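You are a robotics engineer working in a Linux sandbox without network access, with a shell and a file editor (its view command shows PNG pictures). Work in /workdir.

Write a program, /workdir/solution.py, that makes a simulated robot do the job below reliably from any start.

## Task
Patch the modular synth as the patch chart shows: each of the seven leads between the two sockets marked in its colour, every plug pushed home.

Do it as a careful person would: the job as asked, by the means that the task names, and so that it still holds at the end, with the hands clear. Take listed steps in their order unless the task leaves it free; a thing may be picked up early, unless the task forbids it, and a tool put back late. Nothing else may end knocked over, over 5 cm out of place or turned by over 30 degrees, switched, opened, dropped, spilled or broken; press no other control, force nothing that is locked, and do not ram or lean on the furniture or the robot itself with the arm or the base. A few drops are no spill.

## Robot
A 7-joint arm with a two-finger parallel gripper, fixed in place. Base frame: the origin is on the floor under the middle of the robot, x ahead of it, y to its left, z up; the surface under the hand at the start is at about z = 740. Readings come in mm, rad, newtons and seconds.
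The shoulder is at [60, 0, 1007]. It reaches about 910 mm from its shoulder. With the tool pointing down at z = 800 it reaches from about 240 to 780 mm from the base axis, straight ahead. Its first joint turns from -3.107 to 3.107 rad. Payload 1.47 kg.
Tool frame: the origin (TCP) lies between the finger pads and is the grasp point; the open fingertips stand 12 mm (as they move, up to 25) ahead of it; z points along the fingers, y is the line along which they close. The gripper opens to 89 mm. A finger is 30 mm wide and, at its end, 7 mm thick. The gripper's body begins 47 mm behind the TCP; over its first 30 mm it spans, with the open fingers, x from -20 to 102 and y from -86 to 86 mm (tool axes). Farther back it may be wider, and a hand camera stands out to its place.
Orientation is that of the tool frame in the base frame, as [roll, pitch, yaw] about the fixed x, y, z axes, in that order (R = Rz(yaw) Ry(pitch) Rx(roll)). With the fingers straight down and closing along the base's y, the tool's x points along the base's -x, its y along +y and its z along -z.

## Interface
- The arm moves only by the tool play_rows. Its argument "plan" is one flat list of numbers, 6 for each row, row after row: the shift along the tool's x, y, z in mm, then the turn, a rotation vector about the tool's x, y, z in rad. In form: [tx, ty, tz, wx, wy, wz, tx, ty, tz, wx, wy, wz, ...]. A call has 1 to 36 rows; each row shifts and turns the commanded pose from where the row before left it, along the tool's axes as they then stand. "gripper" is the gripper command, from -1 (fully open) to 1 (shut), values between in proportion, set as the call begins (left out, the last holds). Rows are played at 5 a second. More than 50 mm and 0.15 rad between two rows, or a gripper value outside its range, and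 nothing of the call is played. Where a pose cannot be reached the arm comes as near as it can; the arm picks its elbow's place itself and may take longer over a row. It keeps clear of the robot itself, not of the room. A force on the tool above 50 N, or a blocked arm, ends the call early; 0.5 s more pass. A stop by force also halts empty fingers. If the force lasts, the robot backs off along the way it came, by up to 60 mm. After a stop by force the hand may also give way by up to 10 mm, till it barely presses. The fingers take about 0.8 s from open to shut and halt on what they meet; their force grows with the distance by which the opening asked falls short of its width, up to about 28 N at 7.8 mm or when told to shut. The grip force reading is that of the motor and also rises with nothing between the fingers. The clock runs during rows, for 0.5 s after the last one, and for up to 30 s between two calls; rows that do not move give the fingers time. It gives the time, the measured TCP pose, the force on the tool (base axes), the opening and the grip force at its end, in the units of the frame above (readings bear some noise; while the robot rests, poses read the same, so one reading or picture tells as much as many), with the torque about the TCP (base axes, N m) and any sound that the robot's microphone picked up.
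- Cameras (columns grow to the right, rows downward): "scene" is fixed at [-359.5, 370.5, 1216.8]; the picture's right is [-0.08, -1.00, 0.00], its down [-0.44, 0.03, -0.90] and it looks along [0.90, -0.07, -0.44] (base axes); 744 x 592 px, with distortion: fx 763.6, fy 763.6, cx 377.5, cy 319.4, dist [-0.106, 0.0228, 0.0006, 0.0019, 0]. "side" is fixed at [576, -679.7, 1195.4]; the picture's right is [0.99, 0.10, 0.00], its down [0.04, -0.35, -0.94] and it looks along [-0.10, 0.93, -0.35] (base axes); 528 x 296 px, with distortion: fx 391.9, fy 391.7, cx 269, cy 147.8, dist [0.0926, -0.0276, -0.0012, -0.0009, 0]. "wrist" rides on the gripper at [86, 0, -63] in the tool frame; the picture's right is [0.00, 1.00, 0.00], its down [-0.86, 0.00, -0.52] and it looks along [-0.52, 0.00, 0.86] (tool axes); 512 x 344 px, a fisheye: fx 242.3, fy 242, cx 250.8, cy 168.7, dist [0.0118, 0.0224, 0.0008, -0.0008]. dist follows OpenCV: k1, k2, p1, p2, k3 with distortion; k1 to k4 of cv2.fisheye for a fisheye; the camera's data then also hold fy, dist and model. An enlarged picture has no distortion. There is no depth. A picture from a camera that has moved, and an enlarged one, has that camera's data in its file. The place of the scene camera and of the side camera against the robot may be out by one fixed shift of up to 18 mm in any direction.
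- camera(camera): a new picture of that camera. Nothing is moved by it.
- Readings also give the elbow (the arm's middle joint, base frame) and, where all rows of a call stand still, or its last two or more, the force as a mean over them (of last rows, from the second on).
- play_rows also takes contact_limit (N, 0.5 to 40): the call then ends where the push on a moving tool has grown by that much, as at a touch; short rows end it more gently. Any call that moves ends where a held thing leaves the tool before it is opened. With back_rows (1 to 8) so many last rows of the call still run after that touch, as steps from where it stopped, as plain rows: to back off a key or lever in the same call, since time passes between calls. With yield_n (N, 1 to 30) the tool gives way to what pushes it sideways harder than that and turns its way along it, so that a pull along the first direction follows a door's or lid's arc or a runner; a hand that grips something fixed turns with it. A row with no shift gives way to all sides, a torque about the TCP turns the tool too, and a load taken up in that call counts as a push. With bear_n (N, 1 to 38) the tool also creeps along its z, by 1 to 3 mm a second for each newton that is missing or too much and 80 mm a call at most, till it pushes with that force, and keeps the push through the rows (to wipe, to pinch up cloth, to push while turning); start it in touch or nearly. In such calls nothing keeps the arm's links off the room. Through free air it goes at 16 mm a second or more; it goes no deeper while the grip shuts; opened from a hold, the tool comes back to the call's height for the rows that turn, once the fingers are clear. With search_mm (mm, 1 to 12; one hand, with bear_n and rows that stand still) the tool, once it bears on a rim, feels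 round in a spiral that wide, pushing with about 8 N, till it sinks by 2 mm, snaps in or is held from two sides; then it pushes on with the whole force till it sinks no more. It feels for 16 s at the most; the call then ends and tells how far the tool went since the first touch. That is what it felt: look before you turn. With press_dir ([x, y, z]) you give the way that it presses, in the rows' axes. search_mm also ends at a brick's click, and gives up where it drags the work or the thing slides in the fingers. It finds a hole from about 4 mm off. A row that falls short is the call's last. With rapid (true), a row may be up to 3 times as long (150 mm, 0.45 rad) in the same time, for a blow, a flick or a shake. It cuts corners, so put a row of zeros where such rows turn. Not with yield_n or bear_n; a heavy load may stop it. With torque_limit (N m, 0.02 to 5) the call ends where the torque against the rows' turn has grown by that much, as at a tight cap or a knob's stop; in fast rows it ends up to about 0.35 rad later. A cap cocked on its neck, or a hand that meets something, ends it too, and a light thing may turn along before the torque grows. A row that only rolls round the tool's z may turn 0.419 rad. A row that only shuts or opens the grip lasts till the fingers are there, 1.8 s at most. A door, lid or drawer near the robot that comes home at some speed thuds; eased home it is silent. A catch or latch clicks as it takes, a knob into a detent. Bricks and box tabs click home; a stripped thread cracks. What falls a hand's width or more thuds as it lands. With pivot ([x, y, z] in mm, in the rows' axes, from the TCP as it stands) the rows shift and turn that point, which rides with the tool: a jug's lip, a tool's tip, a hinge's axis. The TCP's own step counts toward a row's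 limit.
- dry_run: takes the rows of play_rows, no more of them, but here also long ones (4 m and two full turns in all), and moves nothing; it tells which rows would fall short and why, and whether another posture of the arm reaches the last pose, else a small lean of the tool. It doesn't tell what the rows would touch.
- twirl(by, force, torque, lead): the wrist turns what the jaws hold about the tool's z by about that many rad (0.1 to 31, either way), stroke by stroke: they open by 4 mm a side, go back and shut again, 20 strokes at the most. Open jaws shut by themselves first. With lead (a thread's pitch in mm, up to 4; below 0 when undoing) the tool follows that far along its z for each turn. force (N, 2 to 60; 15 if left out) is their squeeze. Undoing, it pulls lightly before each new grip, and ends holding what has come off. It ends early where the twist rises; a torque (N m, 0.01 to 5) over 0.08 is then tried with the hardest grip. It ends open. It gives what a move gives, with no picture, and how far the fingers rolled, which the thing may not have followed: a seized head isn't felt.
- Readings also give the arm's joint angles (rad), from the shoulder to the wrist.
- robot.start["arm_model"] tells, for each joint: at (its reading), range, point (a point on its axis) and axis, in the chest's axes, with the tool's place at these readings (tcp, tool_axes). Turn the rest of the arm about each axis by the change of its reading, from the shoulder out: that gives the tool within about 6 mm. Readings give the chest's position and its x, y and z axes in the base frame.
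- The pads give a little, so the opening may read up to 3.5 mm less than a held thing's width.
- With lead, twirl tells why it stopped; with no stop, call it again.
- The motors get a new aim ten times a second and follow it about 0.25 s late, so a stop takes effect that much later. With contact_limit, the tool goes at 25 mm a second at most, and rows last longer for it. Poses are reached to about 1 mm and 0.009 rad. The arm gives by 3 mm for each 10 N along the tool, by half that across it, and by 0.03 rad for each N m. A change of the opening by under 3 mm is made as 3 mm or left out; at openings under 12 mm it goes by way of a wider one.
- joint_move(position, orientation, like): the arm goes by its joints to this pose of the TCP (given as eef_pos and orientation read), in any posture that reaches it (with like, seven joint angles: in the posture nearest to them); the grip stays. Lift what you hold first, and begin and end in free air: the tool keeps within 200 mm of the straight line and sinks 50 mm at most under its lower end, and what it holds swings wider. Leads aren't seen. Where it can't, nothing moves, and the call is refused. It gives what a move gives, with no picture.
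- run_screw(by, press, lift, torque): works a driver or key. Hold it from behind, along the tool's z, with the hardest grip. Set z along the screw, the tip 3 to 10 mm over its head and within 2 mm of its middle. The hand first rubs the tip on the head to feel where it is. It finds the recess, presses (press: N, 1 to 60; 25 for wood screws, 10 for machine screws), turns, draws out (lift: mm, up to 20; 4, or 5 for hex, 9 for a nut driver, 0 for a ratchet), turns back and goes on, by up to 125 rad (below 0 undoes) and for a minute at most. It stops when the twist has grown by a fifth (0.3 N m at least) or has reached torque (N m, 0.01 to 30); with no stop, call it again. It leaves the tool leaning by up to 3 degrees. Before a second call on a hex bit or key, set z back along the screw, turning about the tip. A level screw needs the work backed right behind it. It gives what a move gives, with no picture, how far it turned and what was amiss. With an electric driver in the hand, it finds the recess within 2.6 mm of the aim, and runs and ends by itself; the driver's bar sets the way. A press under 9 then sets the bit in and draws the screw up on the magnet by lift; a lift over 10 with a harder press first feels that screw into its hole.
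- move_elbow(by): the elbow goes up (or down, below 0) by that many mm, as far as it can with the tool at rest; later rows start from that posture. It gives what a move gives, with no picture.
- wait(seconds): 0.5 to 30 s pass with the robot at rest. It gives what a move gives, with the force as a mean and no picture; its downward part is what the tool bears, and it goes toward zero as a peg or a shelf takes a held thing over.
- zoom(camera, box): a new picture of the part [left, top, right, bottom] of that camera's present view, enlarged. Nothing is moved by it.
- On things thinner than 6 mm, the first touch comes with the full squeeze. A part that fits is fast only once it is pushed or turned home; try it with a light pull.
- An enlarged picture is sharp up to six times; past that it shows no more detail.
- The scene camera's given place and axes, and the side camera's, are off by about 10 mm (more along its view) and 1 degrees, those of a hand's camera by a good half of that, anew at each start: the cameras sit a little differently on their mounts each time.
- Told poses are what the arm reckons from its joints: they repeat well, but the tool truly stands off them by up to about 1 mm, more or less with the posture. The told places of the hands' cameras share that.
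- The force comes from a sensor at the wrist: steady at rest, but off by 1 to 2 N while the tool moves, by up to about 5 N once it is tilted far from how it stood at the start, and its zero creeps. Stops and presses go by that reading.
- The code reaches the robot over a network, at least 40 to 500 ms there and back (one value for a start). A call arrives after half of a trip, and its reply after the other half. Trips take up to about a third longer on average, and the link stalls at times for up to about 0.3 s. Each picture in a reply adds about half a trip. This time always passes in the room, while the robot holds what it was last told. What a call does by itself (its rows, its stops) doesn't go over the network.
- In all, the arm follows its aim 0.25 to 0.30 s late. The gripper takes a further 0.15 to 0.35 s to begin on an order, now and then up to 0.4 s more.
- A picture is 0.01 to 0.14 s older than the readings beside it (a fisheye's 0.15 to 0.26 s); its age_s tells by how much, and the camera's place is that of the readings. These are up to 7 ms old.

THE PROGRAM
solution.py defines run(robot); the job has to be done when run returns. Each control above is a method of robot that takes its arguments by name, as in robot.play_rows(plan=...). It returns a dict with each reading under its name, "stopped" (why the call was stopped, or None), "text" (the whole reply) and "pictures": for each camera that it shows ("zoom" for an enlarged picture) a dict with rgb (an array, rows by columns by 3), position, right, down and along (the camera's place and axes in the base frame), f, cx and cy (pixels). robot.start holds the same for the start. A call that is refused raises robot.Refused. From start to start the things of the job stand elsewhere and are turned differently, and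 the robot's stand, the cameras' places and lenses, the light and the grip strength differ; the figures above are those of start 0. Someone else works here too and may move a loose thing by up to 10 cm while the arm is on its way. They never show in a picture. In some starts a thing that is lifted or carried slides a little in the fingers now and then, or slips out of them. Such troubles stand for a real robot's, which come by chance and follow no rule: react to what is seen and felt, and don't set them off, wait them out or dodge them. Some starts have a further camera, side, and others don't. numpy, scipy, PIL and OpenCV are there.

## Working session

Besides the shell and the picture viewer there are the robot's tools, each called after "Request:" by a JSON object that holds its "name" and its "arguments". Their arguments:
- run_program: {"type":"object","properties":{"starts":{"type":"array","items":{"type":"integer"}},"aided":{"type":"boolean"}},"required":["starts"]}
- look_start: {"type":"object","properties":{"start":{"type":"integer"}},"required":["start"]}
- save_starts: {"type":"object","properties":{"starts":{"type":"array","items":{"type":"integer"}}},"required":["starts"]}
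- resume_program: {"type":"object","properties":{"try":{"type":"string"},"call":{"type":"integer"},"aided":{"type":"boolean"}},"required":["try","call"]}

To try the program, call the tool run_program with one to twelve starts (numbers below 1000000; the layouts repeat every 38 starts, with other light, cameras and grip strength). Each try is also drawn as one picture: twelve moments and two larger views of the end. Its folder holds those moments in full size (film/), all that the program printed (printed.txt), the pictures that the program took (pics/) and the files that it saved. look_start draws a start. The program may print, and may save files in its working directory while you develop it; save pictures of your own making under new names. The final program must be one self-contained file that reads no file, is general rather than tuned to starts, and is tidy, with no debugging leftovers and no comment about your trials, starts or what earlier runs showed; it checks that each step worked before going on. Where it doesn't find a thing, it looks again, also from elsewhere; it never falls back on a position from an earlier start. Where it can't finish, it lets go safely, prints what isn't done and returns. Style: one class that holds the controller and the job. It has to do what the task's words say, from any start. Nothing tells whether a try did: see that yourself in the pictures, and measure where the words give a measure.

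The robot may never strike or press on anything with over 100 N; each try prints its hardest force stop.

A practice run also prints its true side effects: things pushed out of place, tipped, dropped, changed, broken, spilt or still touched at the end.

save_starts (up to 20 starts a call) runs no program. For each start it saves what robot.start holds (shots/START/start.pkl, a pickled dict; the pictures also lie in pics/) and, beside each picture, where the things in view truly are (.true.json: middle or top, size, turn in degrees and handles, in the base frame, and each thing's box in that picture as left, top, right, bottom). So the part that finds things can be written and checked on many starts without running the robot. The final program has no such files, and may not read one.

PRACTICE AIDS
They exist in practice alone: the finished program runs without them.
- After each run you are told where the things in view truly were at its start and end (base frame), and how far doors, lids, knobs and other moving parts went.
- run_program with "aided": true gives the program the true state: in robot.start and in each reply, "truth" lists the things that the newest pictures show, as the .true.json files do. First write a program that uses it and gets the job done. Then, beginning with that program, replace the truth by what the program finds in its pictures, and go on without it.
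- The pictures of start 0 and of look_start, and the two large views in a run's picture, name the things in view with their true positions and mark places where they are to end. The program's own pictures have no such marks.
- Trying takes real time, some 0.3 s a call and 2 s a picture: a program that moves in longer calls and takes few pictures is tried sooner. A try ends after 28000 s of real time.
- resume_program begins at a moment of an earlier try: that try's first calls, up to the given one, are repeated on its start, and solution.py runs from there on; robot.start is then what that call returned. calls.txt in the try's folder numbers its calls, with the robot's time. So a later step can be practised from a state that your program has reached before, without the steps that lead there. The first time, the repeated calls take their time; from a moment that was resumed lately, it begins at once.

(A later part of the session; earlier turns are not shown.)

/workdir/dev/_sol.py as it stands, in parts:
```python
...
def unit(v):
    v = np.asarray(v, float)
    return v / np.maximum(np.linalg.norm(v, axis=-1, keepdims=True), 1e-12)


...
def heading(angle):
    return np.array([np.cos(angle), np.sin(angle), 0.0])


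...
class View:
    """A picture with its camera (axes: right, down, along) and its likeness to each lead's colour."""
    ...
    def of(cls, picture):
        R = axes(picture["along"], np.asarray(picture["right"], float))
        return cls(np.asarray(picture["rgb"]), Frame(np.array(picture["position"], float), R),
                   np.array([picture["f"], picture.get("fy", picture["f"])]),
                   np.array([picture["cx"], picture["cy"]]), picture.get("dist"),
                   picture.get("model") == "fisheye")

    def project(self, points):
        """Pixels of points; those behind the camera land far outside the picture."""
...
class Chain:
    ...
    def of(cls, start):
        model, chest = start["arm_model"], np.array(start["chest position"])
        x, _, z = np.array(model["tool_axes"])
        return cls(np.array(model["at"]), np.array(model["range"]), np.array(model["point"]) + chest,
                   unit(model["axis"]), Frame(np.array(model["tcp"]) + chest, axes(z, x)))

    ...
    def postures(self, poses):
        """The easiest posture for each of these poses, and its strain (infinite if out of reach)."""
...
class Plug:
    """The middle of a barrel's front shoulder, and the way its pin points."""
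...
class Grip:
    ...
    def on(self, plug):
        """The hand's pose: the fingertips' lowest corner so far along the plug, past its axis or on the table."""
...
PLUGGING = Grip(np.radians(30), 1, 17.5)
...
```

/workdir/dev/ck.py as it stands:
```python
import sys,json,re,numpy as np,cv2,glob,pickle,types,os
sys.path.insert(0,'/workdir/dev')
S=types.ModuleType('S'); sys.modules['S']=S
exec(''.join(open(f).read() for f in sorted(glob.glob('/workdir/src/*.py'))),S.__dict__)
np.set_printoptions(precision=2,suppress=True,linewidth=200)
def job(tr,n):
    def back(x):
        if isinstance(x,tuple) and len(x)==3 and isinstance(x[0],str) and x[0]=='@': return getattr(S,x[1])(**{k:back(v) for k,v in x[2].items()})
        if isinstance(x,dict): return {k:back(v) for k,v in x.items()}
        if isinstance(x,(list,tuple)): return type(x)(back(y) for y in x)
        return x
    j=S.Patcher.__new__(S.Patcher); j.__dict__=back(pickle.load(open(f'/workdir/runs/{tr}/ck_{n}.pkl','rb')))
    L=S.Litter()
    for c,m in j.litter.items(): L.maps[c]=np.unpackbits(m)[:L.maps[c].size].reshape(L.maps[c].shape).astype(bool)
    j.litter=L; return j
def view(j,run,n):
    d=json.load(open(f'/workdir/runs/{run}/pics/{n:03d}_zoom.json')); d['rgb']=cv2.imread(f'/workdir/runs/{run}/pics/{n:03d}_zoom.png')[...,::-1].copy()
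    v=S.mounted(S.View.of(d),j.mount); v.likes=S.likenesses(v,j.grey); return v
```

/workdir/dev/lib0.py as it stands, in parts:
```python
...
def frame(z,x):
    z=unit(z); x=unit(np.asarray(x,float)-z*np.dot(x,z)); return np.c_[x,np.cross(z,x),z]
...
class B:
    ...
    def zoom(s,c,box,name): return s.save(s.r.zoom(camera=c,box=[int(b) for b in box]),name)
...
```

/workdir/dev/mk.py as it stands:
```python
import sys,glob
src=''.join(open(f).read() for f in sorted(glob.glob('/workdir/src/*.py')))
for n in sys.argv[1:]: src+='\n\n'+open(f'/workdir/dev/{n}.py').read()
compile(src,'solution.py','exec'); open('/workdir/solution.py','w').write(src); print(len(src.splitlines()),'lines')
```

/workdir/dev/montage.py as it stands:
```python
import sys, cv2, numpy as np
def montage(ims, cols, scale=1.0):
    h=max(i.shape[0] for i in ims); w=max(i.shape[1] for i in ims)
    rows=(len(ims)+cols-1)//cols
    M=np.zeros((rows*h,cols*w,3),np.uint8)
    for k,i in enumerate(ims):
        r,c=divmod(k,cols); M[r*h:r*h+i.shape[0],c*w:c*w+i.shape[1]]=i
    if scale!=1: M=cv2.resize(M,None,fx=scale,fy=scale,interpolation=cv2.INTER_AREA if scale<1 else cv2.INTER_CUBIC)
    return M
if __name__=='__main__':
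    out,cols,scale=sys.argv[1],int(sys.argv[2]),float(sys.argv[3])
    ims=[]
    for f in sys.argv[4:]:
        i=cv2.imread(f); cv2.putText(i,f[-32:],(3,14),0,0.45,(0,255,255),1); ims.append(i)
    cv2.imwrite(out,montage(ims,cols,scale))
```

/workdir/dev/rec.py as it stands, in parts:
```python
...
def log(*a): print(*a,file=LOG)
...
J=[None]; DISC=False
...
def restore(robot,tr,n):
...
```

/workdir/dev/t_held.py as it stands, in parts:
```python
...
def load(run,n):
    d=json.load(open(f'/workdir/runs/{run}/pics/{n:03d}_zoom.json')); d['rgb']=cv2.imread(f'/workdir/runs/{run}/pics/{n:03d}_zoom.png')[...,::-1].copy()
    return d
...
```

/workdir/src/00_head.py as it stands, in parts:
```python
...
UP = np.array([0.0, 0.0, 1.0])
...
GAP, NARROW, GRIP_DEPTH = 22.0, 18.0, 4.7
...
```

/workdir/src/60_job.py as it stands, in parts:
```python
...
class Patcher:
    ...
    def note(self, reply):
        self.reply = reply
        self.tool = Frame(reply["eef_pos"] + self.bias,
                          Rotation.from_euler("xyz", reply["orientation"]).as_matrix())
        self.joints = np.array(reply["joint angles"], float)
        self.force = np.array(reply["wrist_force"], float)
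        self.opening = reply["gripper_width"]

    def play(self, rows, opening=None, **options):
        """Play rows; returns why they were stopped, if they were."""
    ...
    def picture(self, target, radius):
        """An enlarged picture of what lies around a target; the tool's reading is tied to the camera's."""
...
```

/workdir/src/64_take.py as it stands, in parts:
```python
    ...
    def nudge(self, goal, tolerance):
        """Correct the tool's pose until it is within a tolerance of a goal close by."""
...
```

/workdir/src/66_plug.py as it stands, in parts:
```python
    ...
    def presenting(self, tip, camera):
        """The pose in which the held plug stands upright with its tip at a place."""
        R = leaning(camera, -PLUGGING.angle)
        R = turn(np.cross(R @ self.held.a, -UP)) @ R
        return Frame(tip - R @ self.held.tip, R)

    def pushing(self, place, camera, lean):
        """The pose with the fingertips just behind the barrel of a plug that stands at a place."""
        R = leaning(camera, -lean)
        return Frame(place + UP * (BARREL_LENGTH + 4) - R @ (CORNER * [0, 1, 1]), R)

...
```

```bash
cd /workdir; cat > dev/show.sh <<'E'
#!/bin/bash
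# show.sh RUN [from] [n]
grep -v -e "zoom {" -e "^ *File" -e '\^\^' /workdir/runs/$1/log.txt | sed -e "s/play_rows/r/; s/'contact_limit'/lim/; s/stopped in row \([0-9]*\).*/STOP\1/; s/  */ /g; s/'gripper'/g/; s/'bear_n'/bear/; s/, 'yield_n': 1//; s/, / /g" | { if [ -z "$Q" ]; then sed -e 's/ q=\[[^]]*\]//'; else cat; fi; } | cut -c1-160 | tail -n +${2:-1} | head -${3:-200}
E
bash dev/show.sh 020_start0 | awk '/> set_in/{f=1} f' | head -42; cd runs; python3 ../dev/montage.py ../dev/out/m.png 3 0.66 020_start0/d_*.jpg 020_start1/d_*.jpg 020_start5/d_*.jpg; ls 020_*/d_*
```

```text
> set_in purple [1,0] -2.29
> aim purple [1,0] 15
> socket_in V [1,0] 15
< socket_in [[395.49 345.41 793.23],[(0 0) (0 1) (1 0) (1 1)]]
> check_held purple
< fit_plug [Plug([395.99 345.04 854.9 ],[ 0. -0. -1.]),0.56]
< check_held None held Plug([-3.41 0.2 37.42],[ 0.47 -0. 0.88])
< aim [395.49 345.41 793.23] held Plug([-3.41 0.2 37.42],[ 0.47 -0. 0.88])
 [67 t=126.1] r 3 p=[381.9 330.1 848.5] F=[-0.3 0.7 -1.6] w=10.9 
> aim purple [1,0] 5
> socket_in V [1,0] 5
< socket_in [[395.36 345.64 793.58],[(0 0) (0 1) (1 0)]]
> check_held purple
< fit_plug [Plug([395. 345.97 815.39],[ 0. 0.01 -1. ]),0.31]
< check_held None held Plug([-1.94 0.37 38.57],[ 0.47 -0. 0.88])
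< aim [395.36 345.64 793.58] held Plug([-1.94 0.37 38.57],[ 0.47 -0. 0.88])
 [70 t=128.6] r 3 p=[382.5 329.6 842.6] F=[-0.2 0.9 -1.5] w=10.9 
 [71 t=130.1] r 3 p=[382.5 329.6 842.6] F=[-0.2 0.8 -1.6] w=10.9 
 [72 t=131.5] r 3 p=[382.0 330.1 844.3] F=[-0.5 0.8 -1.6] w=10.9 
 [73 t=133.9] r 7 {lim: 3.0} p=[382.8 330.5 838.1] F=[0.0 0.7 -1.3] w=10.9 
 [74 t=136.4] r 8 {lim: 9} p=[383.0 330.3 833.3] F=[0.2 -0.7 3.8] w=10.4 
< set_in [[395.36 345.64 793.58],[396.13 346.38 800.3 ]]
> push_home [395.36 345.64 793.58] [396.13 346.38 800.3 ] -2.29
 [75 t=138.6] r 3 {g: 0.6} p=[383.0 330.3 833.3] F=[-0.2 0.7 -1.6] w=18.4 
 [76 t=140.7] r 6 p=[395.4 346.1 850.9] F=[-0.2 -0.9 -0.8] w=18.4 
 [77 t=142.1] r 3 p=[395.9 345.4 853.1] F=[-0.4 -1.1 -1.3] w=18.4 
 [78 t=143.6] r 3 p=[396.0 345.1 853.8] F=[-0.4 -1.1 -1.6] w=18.4 
 [79 t=145.4] r 2 {g: 1.0} p=[395.3 345.7 854.5] F=[0.1 0.1 -0.3] w=6.4 
 [80 t=147.5] r 6 {bear: 14} p=[396.7 347.2 853.7] F=[-0.4 -0.9 13.9] w=6.4 
 [81 t=149.5] r 6 {bear: 22} p=[396.5 347.2 853.7] F=[-0.4 -1.7 22.5] w=6.4 
 [82 t=151.5] r 6 {bear: 30} p=[396.5 347.3 850.8] F=[-0.8 0.2 28.0] w=6.7 
 [83 t=153.6] r 6 {bear: 38} p=[396.0 347.2 849.8] F=[-1.0 -1.3 36.3] w=7.2 
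 [84 t=154.6] r 1 p=[395.2 345.6 850.1] F=[1.7 2.2 18.7] w=6.7 
 [85 t=156.8] r 3 {g: 0.6} p=[395.2 345.4 850.0] F=[0.2 -0.9 -0.8] w=17.6 
 [86 t=158.1] r 2 p=[393.5 344.5 899.5] F=[0.3 -0.1 -0.5] w=17.9 
< push_home False
< plug_in False
CK 87 purple (1 0)
> plug_in purple [1,5]
> take purple [1,5]
> locate purple
> plugs_near purple [349.08 219.23 745.72]
020_start0/d_0044_lay_down.jpg
020_start0/d_0064_bring.jpg
020_start0/d_0087_push_home.jpg
020_start0/d_0110_lay_down.jpg
020_start0/d_0129_lay_down.jpg
020_start0/d_0148_lay_down.jpg
020_start0/d_0167_lay_down.jpg
020_start0/d_0186_lay_down.jpg
020_start1/d_0043_lay_down.jpg
020_start5/d_0042_lay_down.jpg
```

View /workdir/dev/out/m.png

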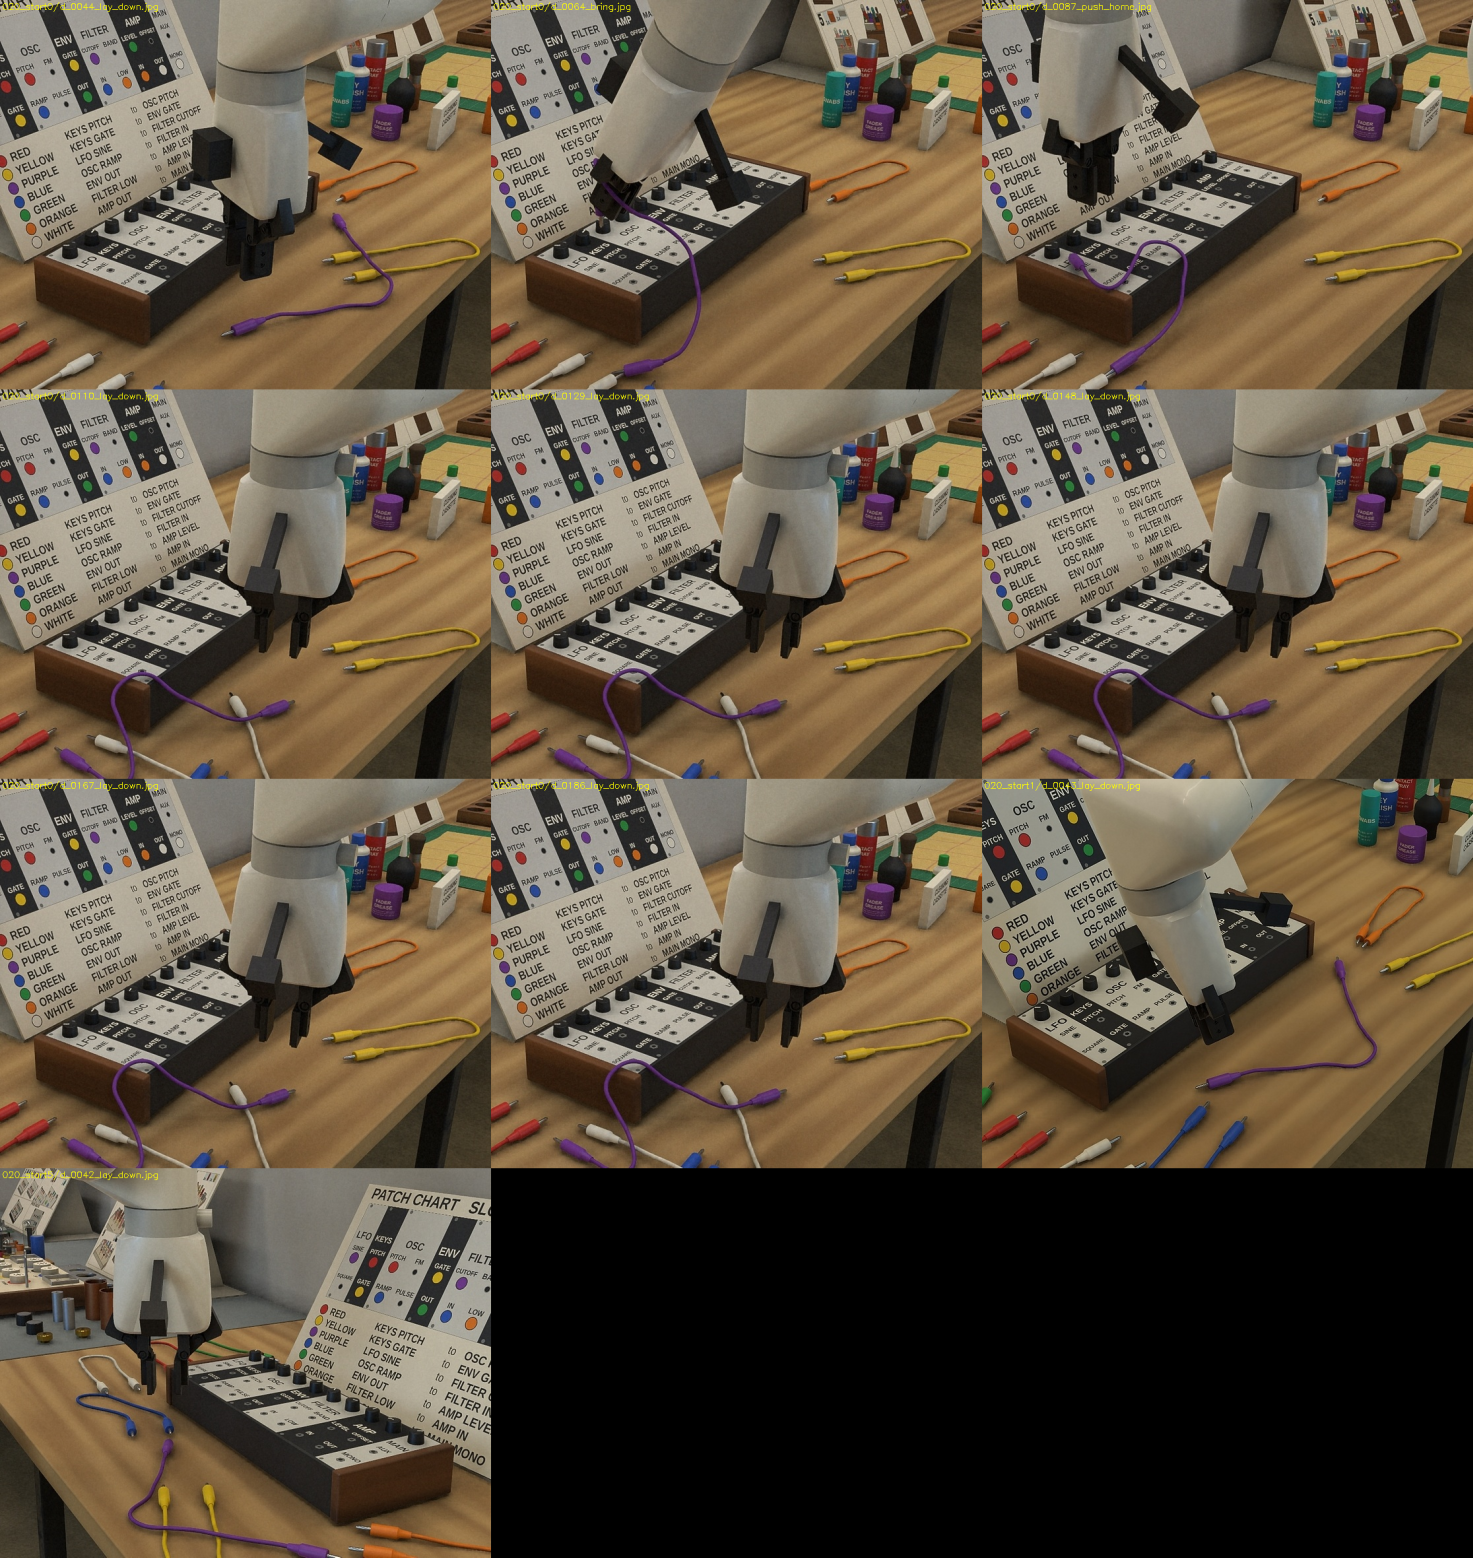

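```bash
cd /workdir; bash dev/show.sh 020_start0 | awk '/> lay_down/{f=1} f' | sed -n 16,40p; echo; bash dev/show.sh 020_start1 | grep -B16 -m1 '^!'; echo; bash dev/show.sh 020_start5 | grep -B6 -m1 '^!'; echo; bash dev/show.sh 020_start8 | grep -B12 -m1 '^!'; ls runs/020_start0/pics/*.png | sed -n 17,29p | xargs -n1 basename | xargs;  ls runs/020_start1/pics/*.png | tail -3;  ls runs/020_start8/pics/*.png | tail -2
```

```text
> locate purple
> plugs_near purple [581.79 -15.42 745.72]
 [45 t=91.8] r 10 p=[530.2 -14.7 951.5] F=[-0.4 0.4 -1.0] w=22.1 
 [47 t=95.3] r 10 p=[574.9 -13.8 939.3] F=[0.0 -0.3 -0.1] w=22.1 
< fit_plug [Plug([583.99 56.5 743.76],[ 1. -0.04 -0.01]),1.00]
< fit_plug [Plug([584.24 55.99 745.29],[ 1. -0.04 -0. ]),1.00]
< plugs_near [[Plug([584.24 55.99 745.29],[ 1. -0.04 -0. ]),[V,V]]]
< locate [[Plug([584.24 55.99 745.29],[ 1. -0.04 -0. ]),[V,V]]]
> grasp purple Plug([584.24 55.99 745.29],[ 1. -0.04 -0. ]) Grip(30,1,18,0)
 [49 t=98.5] r 5 p=[520.3 -12.2 1119.8] F=[0.1 -0.1 -0.5] w=22.1 
 [50 t=100.4] joint_move 0 p=[574.4 184.4 1230.2] F=[-0.4 1.3 -2.6] w=22.1 
 [51 t=102.3] joint_move 0 p=[551.9 156.3 1272.9] F=[0.0 1.5 -3.9] w=22.1 
 [52 t=104.2] joint_move 0 p=[417.4 47.7 1119.6] F=[-0.5 1.1 -2.9] w=22.1 
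 [53 t=107.1] r 10 p=[511.7 57.3 798.5] F=[-0.5 1.3 -3.2] w=22.1 
< fit_plug [Plug([586.45 55.7 745.47],[ 1. -0.02 -0.02]),1.00]
 [55 t=109.3] r 4 p=[553.8 55.3 782.5] F=[-0.5 1.1 -3.1] w=22.1 
 [56 t=110.3] r 1 p=[554.3 54.8 772.7] F=[-0.5 1.1 -3.2] w=22.1 
 [57 t=112.6] r 8 {lim: 3.0} p=[554.6 54.8 765.9] F=[-0.3 0.9 -2.4] w=22.1 STOP8
 [58 t=114.1] r 3 p=[554.6 56.0 766.9] F=[-0.5 1.0 -3.0] w=22.1 
< fit_plug [Plug([586.17 55.4 745.58],[ 1. -0.02 -0.04]),1.00]
 [60 t=116.3] r 2 {g: 1.0} p=[554.7 55.7 767.0] F=[-0.7 1.0 -3.1] w=10.9 
> check_held purple
< fit_plug [Plug([585.91 55.57 745.41],[ 1. -0.01 -0.04]),0.75]
< check_held None held Plug([-3.22 0.34 37.39],[ 0.47 -0. 0.88])
> camera_for [1,0]

 [44 t=89.3] r 10 p=[662.2 59.2 958.4] F=[-0.5 0.3 -0.1] w=22.0 
 [46 t=92.8] r 10 p=[701.0 67.4 933.3] F=[-0.2 0.1 0.5] w=22.0 
< fit_plug [Plug([653.72 136.12 747.31],[ 0.97 -0.15 0.17]),1.00]
< fit_plug [Plug([654.11 134.76 749.67],[ 0.97 -0.16 0.19]),1.00]
< plugs_near [[Plug([654.11 134.76 749.67],[ 0.97 -0.16 0.19]),[V,V]]]
< locate [[Plug([654.11 134.76 749.67],[ 0.97 -0.16 0.19]),[V,V]]]
> grasp purple Plug([654.11 134.76 749.67],[ 0.97 -0.16 0.19]) Grip(105,1,4,0)
 [48 t=97.2] r 11 p=[638.3 138.9 826.2] F=[-0.1 0.1 -0.1] w=22.0 
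< fit_plug [Plug([653.82 137.46 746.11],[ 1. -0.06 0.04]),1.00]
 [50 t=99.2] r 3 p=[634.4 142.0 785.9] F=[0.1 0.3 0.0] w=22.0 
 [51 t=100.2] r 1 p=[635.9 140.7 777.3] F=[0.6 0.0 0.3] w=22.0 
 [52 t=102.0] r 5 {lim: 3.0} p=[636.6 140.7 771.3] F=[-0.2 0.1 0.4] w=22.0 
 [53 t=103.9] r 2 {g: 1.0} p=[636.8 140.6 772.4] F=[0.4 -0.1 2.7] w=7.6 
> release
 [54 t=105.7] r 3 {g: 0.51} p=[636.7 141.0 771.0] F=[0.2 0.3 -0.1] w=21.7 
 [55 t=107.2] r 3 p=[638.6 140.6 840.7] F=[0.0 -0.1 -0.4] w=21.7 
! grasp Failed: the fingers did not close on the purple plug's barrel

< check_held None held Plug([-2.18 0.03 38.48],[0.48 0. 0.88])
> camera_for [1,0]
< camera_for -3.13
> bring purple [1,0] -3.13
 [60 t=108.4] r 2 p=[368.5 -332.7 824.0] F=[-0.4 0.0 0.0] w=10.4 
 [61 t=115.8] r 34 p=[465.9 -3.3 886.4] F=[-0.2 0.0 -0.1] w=10.4 
! bring Failed: no clear way

< fit_plug [Plug([ 523.12 -469.48 745.12],[ 0.31 0.95 -0.05]),1.00]
< fit_plug [Plug([ 566.2 -482.73 745.3 ],[ 0.36 0.93 -0.02]),1.00]
< fit_plug [Plug([ 566.16 -482.72 745.43],[ 0.36 0.93 -0.02]),1.00]
< plugs_near [[Plug([ 523.12 -469.48 745.12],[ 0.31 0.95 -0.05]),[V,V]],[Plug([ 566.16 -482.72 745.43],[ 0.36 0.93 -0.02]),[V,V]]]
< locate [[Plug([ 523.12 -469.48 745.12],[ 0.31 0.95 -0.05]),[V,V]],[Plug([ 566.16 -482.72 745.43],[ 0.36 0.93 -0.02]),[V,V]]]
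> grasp purple Plug([ 566.16 -482.72 745.43],[ 0.36 0.93 -0.02]) Grip(89,1,34,0)
 [25 t=49.4] r 23 p=[561.1 -501.0 822.5] F=[-0.1 0.5 -0.3] w=22.0 
< fit_plug [Plug([ 565.61 -482.97 747.15],[ 0.35 0.94 -0.03]),1.00]
 [27 t=50.8] r 3 p=[559.5 -500.4 782.4] F=[-0.3 0.1 -0.4] w=22.0 
 [28 t=51.6] r 1 p=[560.6 -499.9 772.1] F=[-0.2 0.3 0.0] w=22.0 
 [29 t=53.5] r 8 {lim: 3.0} p=[560.9 -499.9 768.9] F=[-0.3 0.2 0.9] w=22.0 STOP6
 [30 t=54.5] r 2 p=[559.3 -500.1 821.2] F=[0.3 0.4 -0.4] w=22.0 
! grasp Failed: the fingers met something beside the purple plug
037_zoom.png 056_zoom.png 059_zoom.png 061_zoom.png 069_zoom.png 075_zoom.png 078_zoom.png 082_zoom.png 083_zoom.png 084_zoom.png 086_zoom.png 087_zoom.png 109_zoom.png
runs/020_start1/pics/057_zoom.png
runs/020_start1/pics/059_zoom.png
runs/020_start1/pics/062_zoom.png
runs/020_start8/pics/030_zoom.png
runs/020_start8/pics/033_zoom.png
```

```bash
cd /workdir/runs; python3 ../dev/montage.py ../dev/out/m.png 4 0.75 020_start0/pics/{075,078,084,087}_zoom.png 020_start1/pics/{057,059,062}_zoom.png 020_start8/pics/033_zoom.png; Q=1 bash ../dev/show.sh 020_start5 | grep -B3 -m1 '^!'; grep -n "fell\|short" 020_start5/log.txt | tail -2 | cut -c1-400
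```

```text
> bring purple [1,0] -3.13
 [60 t=108.4] r 2 p=[368.5 -332.7 824.0] F=[-0.4 0.0 0.0] w=10.4 q=[1.5 -0.8 -2.2 2.8 0.3 -1.4 -0.6] 
 [61 t=115.8] r 34 p=[465.9 -3.3 886.4] F=[-0.2 0.0 -0.1] w=10.4 q=[3.1 0.3 -3.1 2.8 -0.0 0.1 -3.0] 
! bring Failed: no clear way
```

View /workdir/dev/out/m.png

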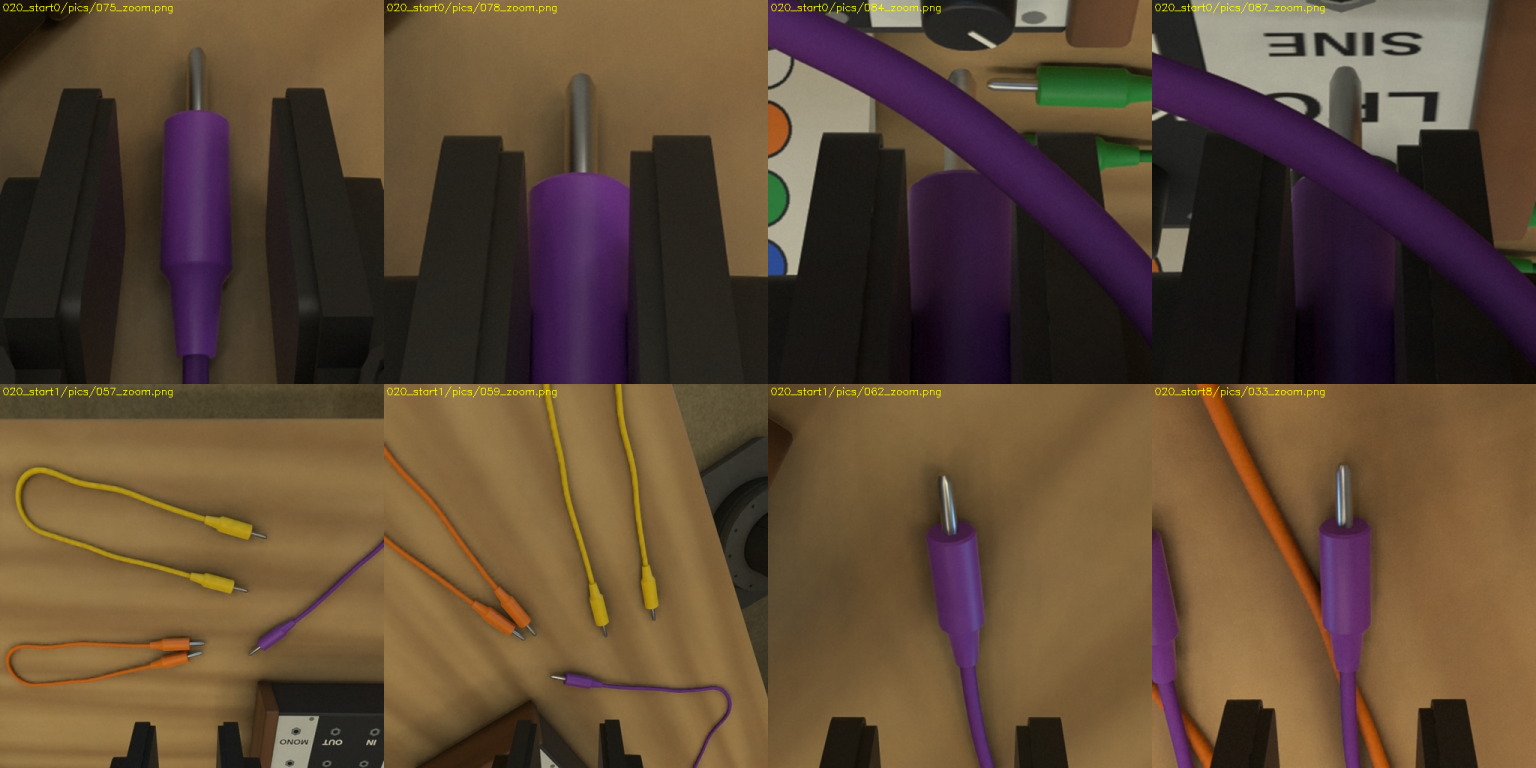

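```bash
cd /workdir; cat >> dev/rec.py <<'E'
def near(tag,point,r=70):
    j=J[0]; v=View.of(J[1]['pictures']['scene']); c=v.project(point); s=max(45,v.focal[0]*r/np.linalg.norm(point-v.frame.p))
    H,W=v.rgb.shape[:2]
    a=j.robot.zoom(camera='scene',box=[int(max(0,c[0]-s)),int(max(0,c[1]-.8*s)),int(min(W,c[0]+s)),int(min(H,c[1]+.8*s))])['pictures']['zoom']['rgb']
    cv2.imwrite(f'n_{j.robot.n:04d}_{tag}.jpg',a[...,::-1])
def here(robot,tr,ck,n,start):
    j=restore(robot,tr,ck); j.robot.n=n; J.append(pickle.load(open(f'/workdir/shots/{start}/start.pkl','rb')))
    j.note(j.robot.wait(seconds=0.5)); return j
E
cat > dev/e8.py <<'E'
def run(robot):
    j=here(robot,'020_start0',23,74,0)
    place=np.array([395.36,345.64,793.58]); sh=np.array([396.13,346.38,800.3]); cam=-2.29
    def shot(t): near(t,place+UP*30); j.picture(place+UP*15,45)
    shot('in')
    j.play([np.zeros(6)]*3,opening=NARROW); shot('open')
    j.nudge(j.pushing(sh,cam,0.0),0.6); shot('vertical')
    j.play([np.zeros(6)]*2,opening=0); shot('closed')
    for force in (14,22,30,38):
        j.play([np.zeros(6)] * 6, bear_n=force, yield_n=1, press_dir=(-UP @ j.tool.R).tolist())
    shot('pushed')
E
python3 dev/mk.py rec e8
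```

```text
1617 lines
```

Request:
{"name": "resume_program", "arguments": {"try": "020_start0", "call": 74}}

```text
start 0: the program ran to its end; ended at 158 s after 19 calls; force stops 0; side effects: mod purple lead b is still touched; mod purple lead is still touched; picture: runs/021_start0/film.png
truly, at the start (base frame, mm): red patch lead middle [283.0, 505.0, 742.0]; red patch plug middle [331.0, 419.0, 745.0], turned -135.0 degrees; red patch plug middle [364.0, 448.0, 745.0], turned -135.0 degrees; yellow patch lead middle [489.0, -21.0, 742.0]; yellow patch plug middle [442.0, 67.0, 745.0], turned -162.0 degrees; yellow patch plug middle [485.0, 79.0, 745.0], turned -162.0 degrees; purple patch lead middle [802.0, -9.0, 742.0]; purple patch plug middle [735.0, 65.0, 745.0], turned -148.0 degrees; purple patch plug middle [773.0, 86.0, 745.0], turned -147.0 degrees; blue patch lead middle [153.0, 332.0, 742.0]; blue patch plug middle [233.0, 273.0, 745.0], turned -111.0 degrees; blue patch plug middle [250.0, 314.0, 745.0], turned -111.0 degrees; green patch lead middle [442.0, 588.0, 742.0]; green patch plug middle [495.0, 503.0, 745.0], turned -132.0 degrees; green patch plug middle [526.0, 534.0, 745.0], turned -132.0 degrees; orange patch lead middle [719.0, -47.0, 742.0]
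truly, at the end (base frame, mm): red patch lead middle [283.0, 505.0, 742.0]; red patch plug middle [331.0, 419.0, 745.0], turned -135.0 degrees; red patch plug middle [364.0, 448.0, 745.0], turned -135.0 degrees; yellow patch lead middle [489.0, -21.0, 742.0]; yellow patch plug middle [442.0, 67.0, 745.0], turned -165.0 degrees; yellow patch plug middle [485.0, 79.0, 745.0], turned -165.0 degrees; purple patch lead middle [374.0, 309.0, 810.0]; purple patch plug middle [293.0, 319.0, 748.0], turned 13.0 degrees; purple patch plug middle [398.0, 349.0, 812.0], turned 51.0 degrees; blue patch lead middle [153.0, 332.0, 742.0]; blue patch plug middle [233.0, 273.0, 745.0], turned -111.0 degrees; blue patch plug middle [250.0, 314.0, 745.0], turned -111.0 degrees; green patch lead middle [442.0, 588.0, 742.0]; green patch plug middle [495.0, 503.0, 745.0], turned -132.0 degrees; green patch plug middle [526.0, 534.0, 745.0], turned -132.0 degrees; orange patch lead middle [719.0, -47.0, 743.0]
```

```bash
cd /workdir/runs; bash ../dev/show.sh 021_start0 | tail -9; python3 - <<'E'
import cv2,glob,sys
sys.path.insert(0,'../dev')
from montage import montage
a=[cv2.resize(cv2.imread(f),(372,296)) for f in sorted(glob.glob('021_start0/n_*.jpg'))]
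b=[cv2.resize(cv2.imread(f),(372,372)) for f in sorted(glob.glob('021_start0/pics/*.png'))[1::2]]
import numpy as np
M=np.vstack([np.hstack(a),np.hstack(b)]); M=((M/255.)**0.7*255).astype('uint8'); cv2.imwrite('../dev/out/m.png',M)
E
```

```text
 [75 t=137.7] wait 0 {'seconds': 0.5} p=[382.9 330.2 833.2] F=[0.0 -0.4 4.0] w=10.4 
 [78 t=140.9] r 3 {g: 0.6} p=[382.9 330.2 833.2] F=[-0.4 0.8 -1.6] w=18.4 
 [81 t=144.0] r 6 p=[395.1 345.7 850.9] F=[-0.3 -0.9 -1.0] w=18.4 
 [82 t=145.4] r 3 p=[395.1 346.3 853.7] F=[-0.3 -1.0 -1.1] w=18.4 
 [85 t=148.2] r 2 {g: 1.0} p=[395.2 346.6 853.7] F=[0.1 0.2 -0.1] w=6.7 
 [88 t=151.2] r 6 {bear: 14} p=[397.2 348.4 852.7] F=[0.9 0.1 13.8] w=6.4 
 [89 t=153.2] r 6 {bear: 22} p=[397.2 348.5 852.5] F=[0.4 0.0 22.3] w=6.4 
 [90 t=155.3] r 6 {bear: 30} p=[397.4 348.6 850.4] F=[-0.3 0.3 27.7] w=6.7 
 [91 t=157.3] r 6 {bear: 38} p=[397.2 348.6 850.0] F=[0.0 0.0 37.9] w=7.2 
```

View /workdir/dev/out/m.png

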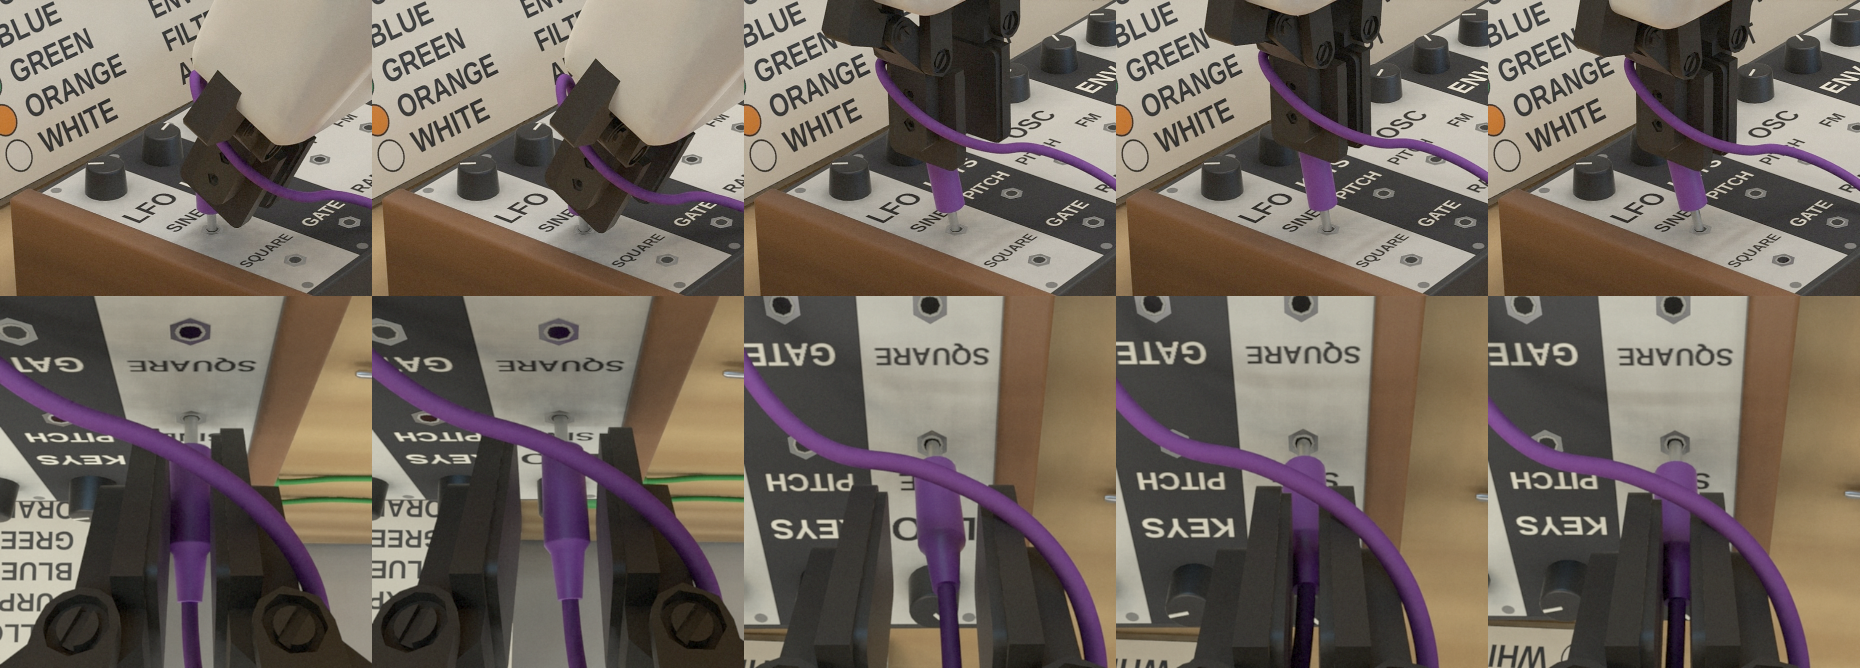

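```bash
cd /workdir; Q=1 bash dev/show.sh 020_start5 | grep '^ \[' | sed -e 's/F=\[[^]]*\] //; s/ w=[0-9.]*//' | sed -n 9,45p; cd dev; python3 -c "
from ck import *
j=job('020_start5',sorted(int(f.split('_')[-1][:-4]) for f in glob.glob('/workdir/runs/020_start5/ck_*.pkl'))[0]); print(j.chain.limits.T, j.room.synth.p, j.room.synth.R[:,0]); print(j.chain.points, j.chain.tool.p)"
```

```text
 [17 t=36.2] r 10 p=[377.3 -148.9 1055.1] q=[-0.6 -0.3 0.1 2.0 0.0 1.6 -2.0] 
 [19 t=39.8] r 9 p=[465.6 -409.8 1058.6] q=[-0.7 0.4 -0.1 1.3 0.0 1.5 -2.4] 
 [21 t=42.6] r 5 p=[537.4 -416.7 958.3] q=[-0.7 0.6 -0.0 1.2 0.0 1.3 -2.3] 
 [23 t=47.9] r 18 p=[531.2 -413.0 941.0] q=[-0.5 0.6 -0.3 1.3 0.2 1.2 -0.3] 
 [25 t=53.1] r 13 p=[538.2 -415.5 820.8] q=[-0.3 0.8 -0.5 1.4 0.4 1.0 1.0] 
 [27 t=55.0] r 3 p=[538.1 -416.4 782.5] q=[-0.4 0.8 -0.5 1.5 0.5 1.0 0.9] 
 [28 t=56.0] r 1 p=[537.2 -416.5 772.3] q=[-0.4 0.9 -0.5 1.5 0.5 0.9 0.9] 
 [29 t=58.5] r 8 {lim: 3.0} p=[538.2 -415.7 765.3] q=[-0.4 0.9 -0.5 1.5 0.5 0.9 0.9] STOP8
 [30 t=59.5] r 1 p=[538.2 -415.7 765.3] q=[-0.4 0.9 -0.5 1.5 0.5 0.9 0.9] 
 [31 t=61.3] r 2 {g: 1.0} p=[538.0 -416.0 766.3] q=[-0.4 0.9 -0.5 1.5 0.5 0.9 0.9] 
 [32 t=63.1] r 2 p=[537.5 -415.5 821.2] q=[-0.3 0.8 -0.5 1.4 0.4 1.0 0.9] 
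 [33 t=65.3] r 7 p=[492.5 -380.2 1104.0] q=[-0.3 0.5 -0.6 1.1 0.3 1.7 1.0] 
 [34 t=67.1] r 4 p=[343.9 -402.7 1104.6] q=[-0.3 0.1 -0.7 1.6 0.0 1.5 0.9] 
 [35 t=68.6] r 3 p=[350.2 -404.7 1105.5] q=[-0.3 0.1 -0.7 1.5 0.1 1.5 0.6] 
 [36 t=70.0] r 3 p=[349.5 -383.8 995.1] q=[-0.3 0.0 -0.7 1.9 0.0 1.2 0.6] 
 [37 t=71.9] r 5 p=[323.9 -234.0 870.3] q=[-0.2 -0.3 -0.5 2.6 -0.2 0.8 0.9] 
 [38 t=73.6] r 4 p=[364.3 -103.8 771.6] q=[-0.1 -0.1 -0.2 2.8 0.0 0.4 1.7] 
 [39 t=75.0] r 3 {lim: 3.0} p=[364.4 -104.1 767.2] q=[-0.1 -0.0 -0.2 2.8 0.0 0.4 1.7] 
 [40 t=76.8] r 3 {g: 0.51} p=[365.3 -104.5 767.3] q=[-0.1 -0.0 -0.2 2.8 0.0 0.4 1.7] 
 [41 t=78.2] r 3 p=[364.1 -105.1 837.4] q=[-0.1 -0.3 -0.3 2.7 -0.1 0.7 1.8] 
 [43 t=81.5] r 10 p=[345.8 -432.5 957.5] q=[-0.4 0.2 -0.6 1.9 0.1 1.1 1.0] 
 [45 t=86.2] r 15 p=[281.0 -357.1 913.4] q=[-0.5 -0.4 -0.7 2.7 -0.5 0.3 -0.2] 
 [47 t=89.3] r 5 p=[242.9 -309.5 1120.7] q=[-0.4 -0.9 -0.4 2.4 -0.5 1.1 -0.1] 
 [48 t=91.2] joint_move 0 p=[399.5 -241.2 1275.5] q=[-0.2 -0.9 -0.4 2.5 0.3 0.3 -0.7] 
 [49 t=93.1] joint_move 0 p=[372.8 -283.8 1293.4] q=[0.2 -1.0 -0.4 2.5 1.1 -0.5 -1.2] 
 [50 t=94.9] joint_move 0 p=[276.2 -262.4 1120.2] q=[0.4 -1.0 -0.4 2.6 1.8 -1.2 -1.7] 
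 [51 t=97.9] r 10 p=[345.8 -326.6 797.9] q=[1.6 -0.9 -2.4 2.8 0.2 -1.5 -0.6] 
 [53 t=99.8] r 3 p=[369.7 -359.1 782.9] q=[1.6 -1.0 -2.4 2.6 0.2 -1.4 -0.6] 
 [54 t=100.8] r 1 p=[370.7 -358.0 771.6] q=[1.6 -1.0 -2.4 2.6 0.2 -1.4 -0.6] 
 [55 t=103.2] r 8 {lim: 3.0} p=[370.9 -358.1 765.5] q=[1.6 -1.0 -2.4 2.6 0.1 -1.4 -0.6] STOP8
 [56 t=104.6] r 3 p=[371.0 -358.2 766.8] q=[1.6 -1.0 -2.4 2.6 0.1 -1.4 -0.6] 
 [58 t=106.7] r 2 {g: 1.0} p=[371.0 -358.2 766.8] q=[1.6 -1.0 -2.4 2.6 0.1 -1.4 -0.6] 
 [60 t=108.4] r 2 p=[368.5 -332.7 824.0] q=[1.5 -0.8 -2.2 2.8 0.3 -1.4 -0.6] 
 [61 t=115.8] r 34 p=[465.9 -3.3 886.4] q=[3.1 0.3 -3.1 2.8 -0.0 0.1 -3.0] 
[[-3.05 -2.02 -3.05 -0.05 -3.05 -1.66 -3.05]
 [ 3.05  2.06  3.05  3.16  3.05  3.11  3.05]] [ 470.61 -151.43  793.18] [ 0.01 -1.    0.  ]
[[  59.9   -0.1 1007.1]
 [  59.9   -0.1 1007.1]
 [  61.3   -1.7 1300.1]
 [  94.7  -42.2 1299.7]
 [ 318.1 -313.  1309.4]
 [ 318.1 -313.  1309.4]
 [ 366.5 -371.5 1212.4]] [ 366.6 -371.4 1062.6]
```

```bash
cd /workdir/dev; cat > t1.py <<'E'
from ck import *
j=job('020_start5',sorted(int(f.split('_')[-1][:-4]) for f in glob.glob('/workdir/runs/020_start5/ck_*.pkl'))[0])
angs=np.arange(0,181,15); print('    ',angs)
for r in range(280,760,50):
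    poses=[S.PLUGGING.on(S.Plug(np.array([r+60,0,745.5]),S.heading(np.radians(a)))) for a in angs]
    q,s=j.chain.postures(poses); print(r+60,s.round(1),'q3',np.abs(q[:,2]).round(1))
print('insertion: rows r, columns side from the base direction')
j.held=S.Plug(np.array([-2.6,0,38.5]),S.unit([.47,0,.88]))
angs=np.arange(0,91,15)
for r in range(400,760,70):
    q,s=j.chain.postures([j.presenting(np.array([r,0,793.]),np.pi+np.radians(a)) for a in angs]); print(r,s.round(1),q[1].round(1),q[3].round(1))
E
python3 t1.py; cd ..; python3 - <<'E'
import pickle,glob,json,numpy as np
for k in range(28):
    t=json.load(open(glob.glob(f'shots/{k}/pics/*scene.true.json')[0])) if glob.glob(f'shots/{k}/pics/*scene.true.json') else None
import sys; sys.path.insert(0,'dev')
c=pickle.load(open('dev/coarse.pkl','rb')); print(type(c), list(c.items())[:1] if isinstance(c,dict) else c[:1])
E
```

```text
     [  0  15  30  45  60  75  90 105 120 135 150 165 180]
340 [ 5.6 14.5  1.2  0.7  0.3  0.2  0.2  0.2  0.2  0.2  0.2  0.3  0.4] q3 [0.3 2.3 1.9 1.3 1.2 1.1 0.9 0.8 0.8 0.8 0.9 0.9 1. ]
390 [2.6 5.7 1.1 1.2 0.3 0.2 0.2 0.1 0.2 0.2 0.2 0.3 0.4] q3 [0.6 2.3 1.9 1.3 1.2 1.  0.8 0.7 0.7 0.7 0.8 0.9 1. ]
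440 [1.9 1.7 1.1 1.2 0.3 0.2 0.2 0.1 0.1 0.2 0.2 0.3 0.5] q3 [0.9 1.2 1.3 0.4 1.1 0.9 0.7 0.6 0.6 0.6 0.7 0.9 1.1]
490 [1.  1.4 0.9 0.9 0.3 0.2 0.1 0.1 0.1 0.2 0.3 0.5 0.9] q3 [0.1 1.1 1.2 1.4 1.1 0.8 0.6 0.5 0.5 0.6 0.7 0.9 1.1]
540 [0.2 1.2 0.8 0.8 0.3 0.2 0.1 0.1 0.1 0.2 inf inf inf] q3 [0.  1.  1.1 0.6 1.  0.6 0.4 0.3 0.4 0.4 0.6 0.3 0.9]
590 [0.1 0.1 0.7 0.6 0.3 0.2 0.1 0.2 0.2 inf inf inf inf] q3 [0.  0.1 0.9 0.4 0.7 0.4 0.3 0.2 0.2 0.5 0.5 0.6 0.3]
640 [0.1 0.1 0.7 0.5 0.2 0.2 0.2 0.2 inf inf inf inf inf] q3 [0.  0.1 0.7 0.1 0.5 0.3 0.3 0.3 0.7 0.5 0.4 0.4 0.2]
690 [0.1 0.1 0.3 0.4 0.2 0.2 0.2 inf inf inf inf inf inf] q3 [0.  0.1 0.8 0.3 0.4 0.4 0.3 0.5 0.7 0.6 0.4 0.3 0.2]
740 [0.1 0.1 0.3 0.3 0.2 0.2 inf inf inf inf inf inf inf] q3 [0.  0.1 0.9 0.5 0.4 0.4 0.6 0.8 0.6 0.5 0.4 0.2 0.1]
790 [0.1 0.1 0.3 0.3 0.2 0.3 inf inf inf inf inf inf inf] q3 [0.  0.2 1.  0.6 0.4 0.4 0.7 0.9 0.6 0.5 0.4 0.2 0.1]
insertion: rows r, columns side from the base direction
400 [0.5 0.4 0.3 0.2 0.1 0.1 0. ] [-0.1 -0.5  0.2  3.   1.2  0.2  1.9] [-0.1 -0.4 -0.   2.9  0.9  0.5  1.4]
470 [0.1 0.1 0.1 0.1 0.1 0.1 0. ] [ 0.4 -0.2 -0.3  2.8  0.9  0.   2. ] [-0.  -0.1 -0.1  2.7  1.   0.5  1.4]
540 [0.2 0.1 0.1 0.1 0.1 0.1 0. ] [0.  0.  0.1 2.6 1.  0.1 2. ] [-0.2  0.1  0.1  2.4  0.9  0.5  1.4]
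610 [0.1 0.1 0.1 0.1 0.1 0.1 0.1] [-0.3  0.2  0.3  2.4  0.5  0.1  2.3] [-0.3  0.3  0.2  2.2  0.8  0.5  1.6]
680 [0.1 0.  0.1 0.1 0.1 0.1 0.1] [-0.1  0.4  0.1  2.1  0.4  0.2  2.5] [-0.3  0.5  0.3  1.9  0.6  0.5  1.8]
750 [0.2 0.1 0.1 0.1 0.1 0.1 0.1] [ 0.   0.6 -0.   1.8  0.5  0.3  2.5] [-0.3  0.7  0.2  1.6  0.4  0.6  1.9]
<class 'dict'> [(0, (array([500., 220., 792.]), array([[ 0.77714596,  0.62932039,  0.        ],
       [-0.62932039,  0.77714596,  0.        ],
       [ 0.        , -0.        ,  1.        ]])))]
```

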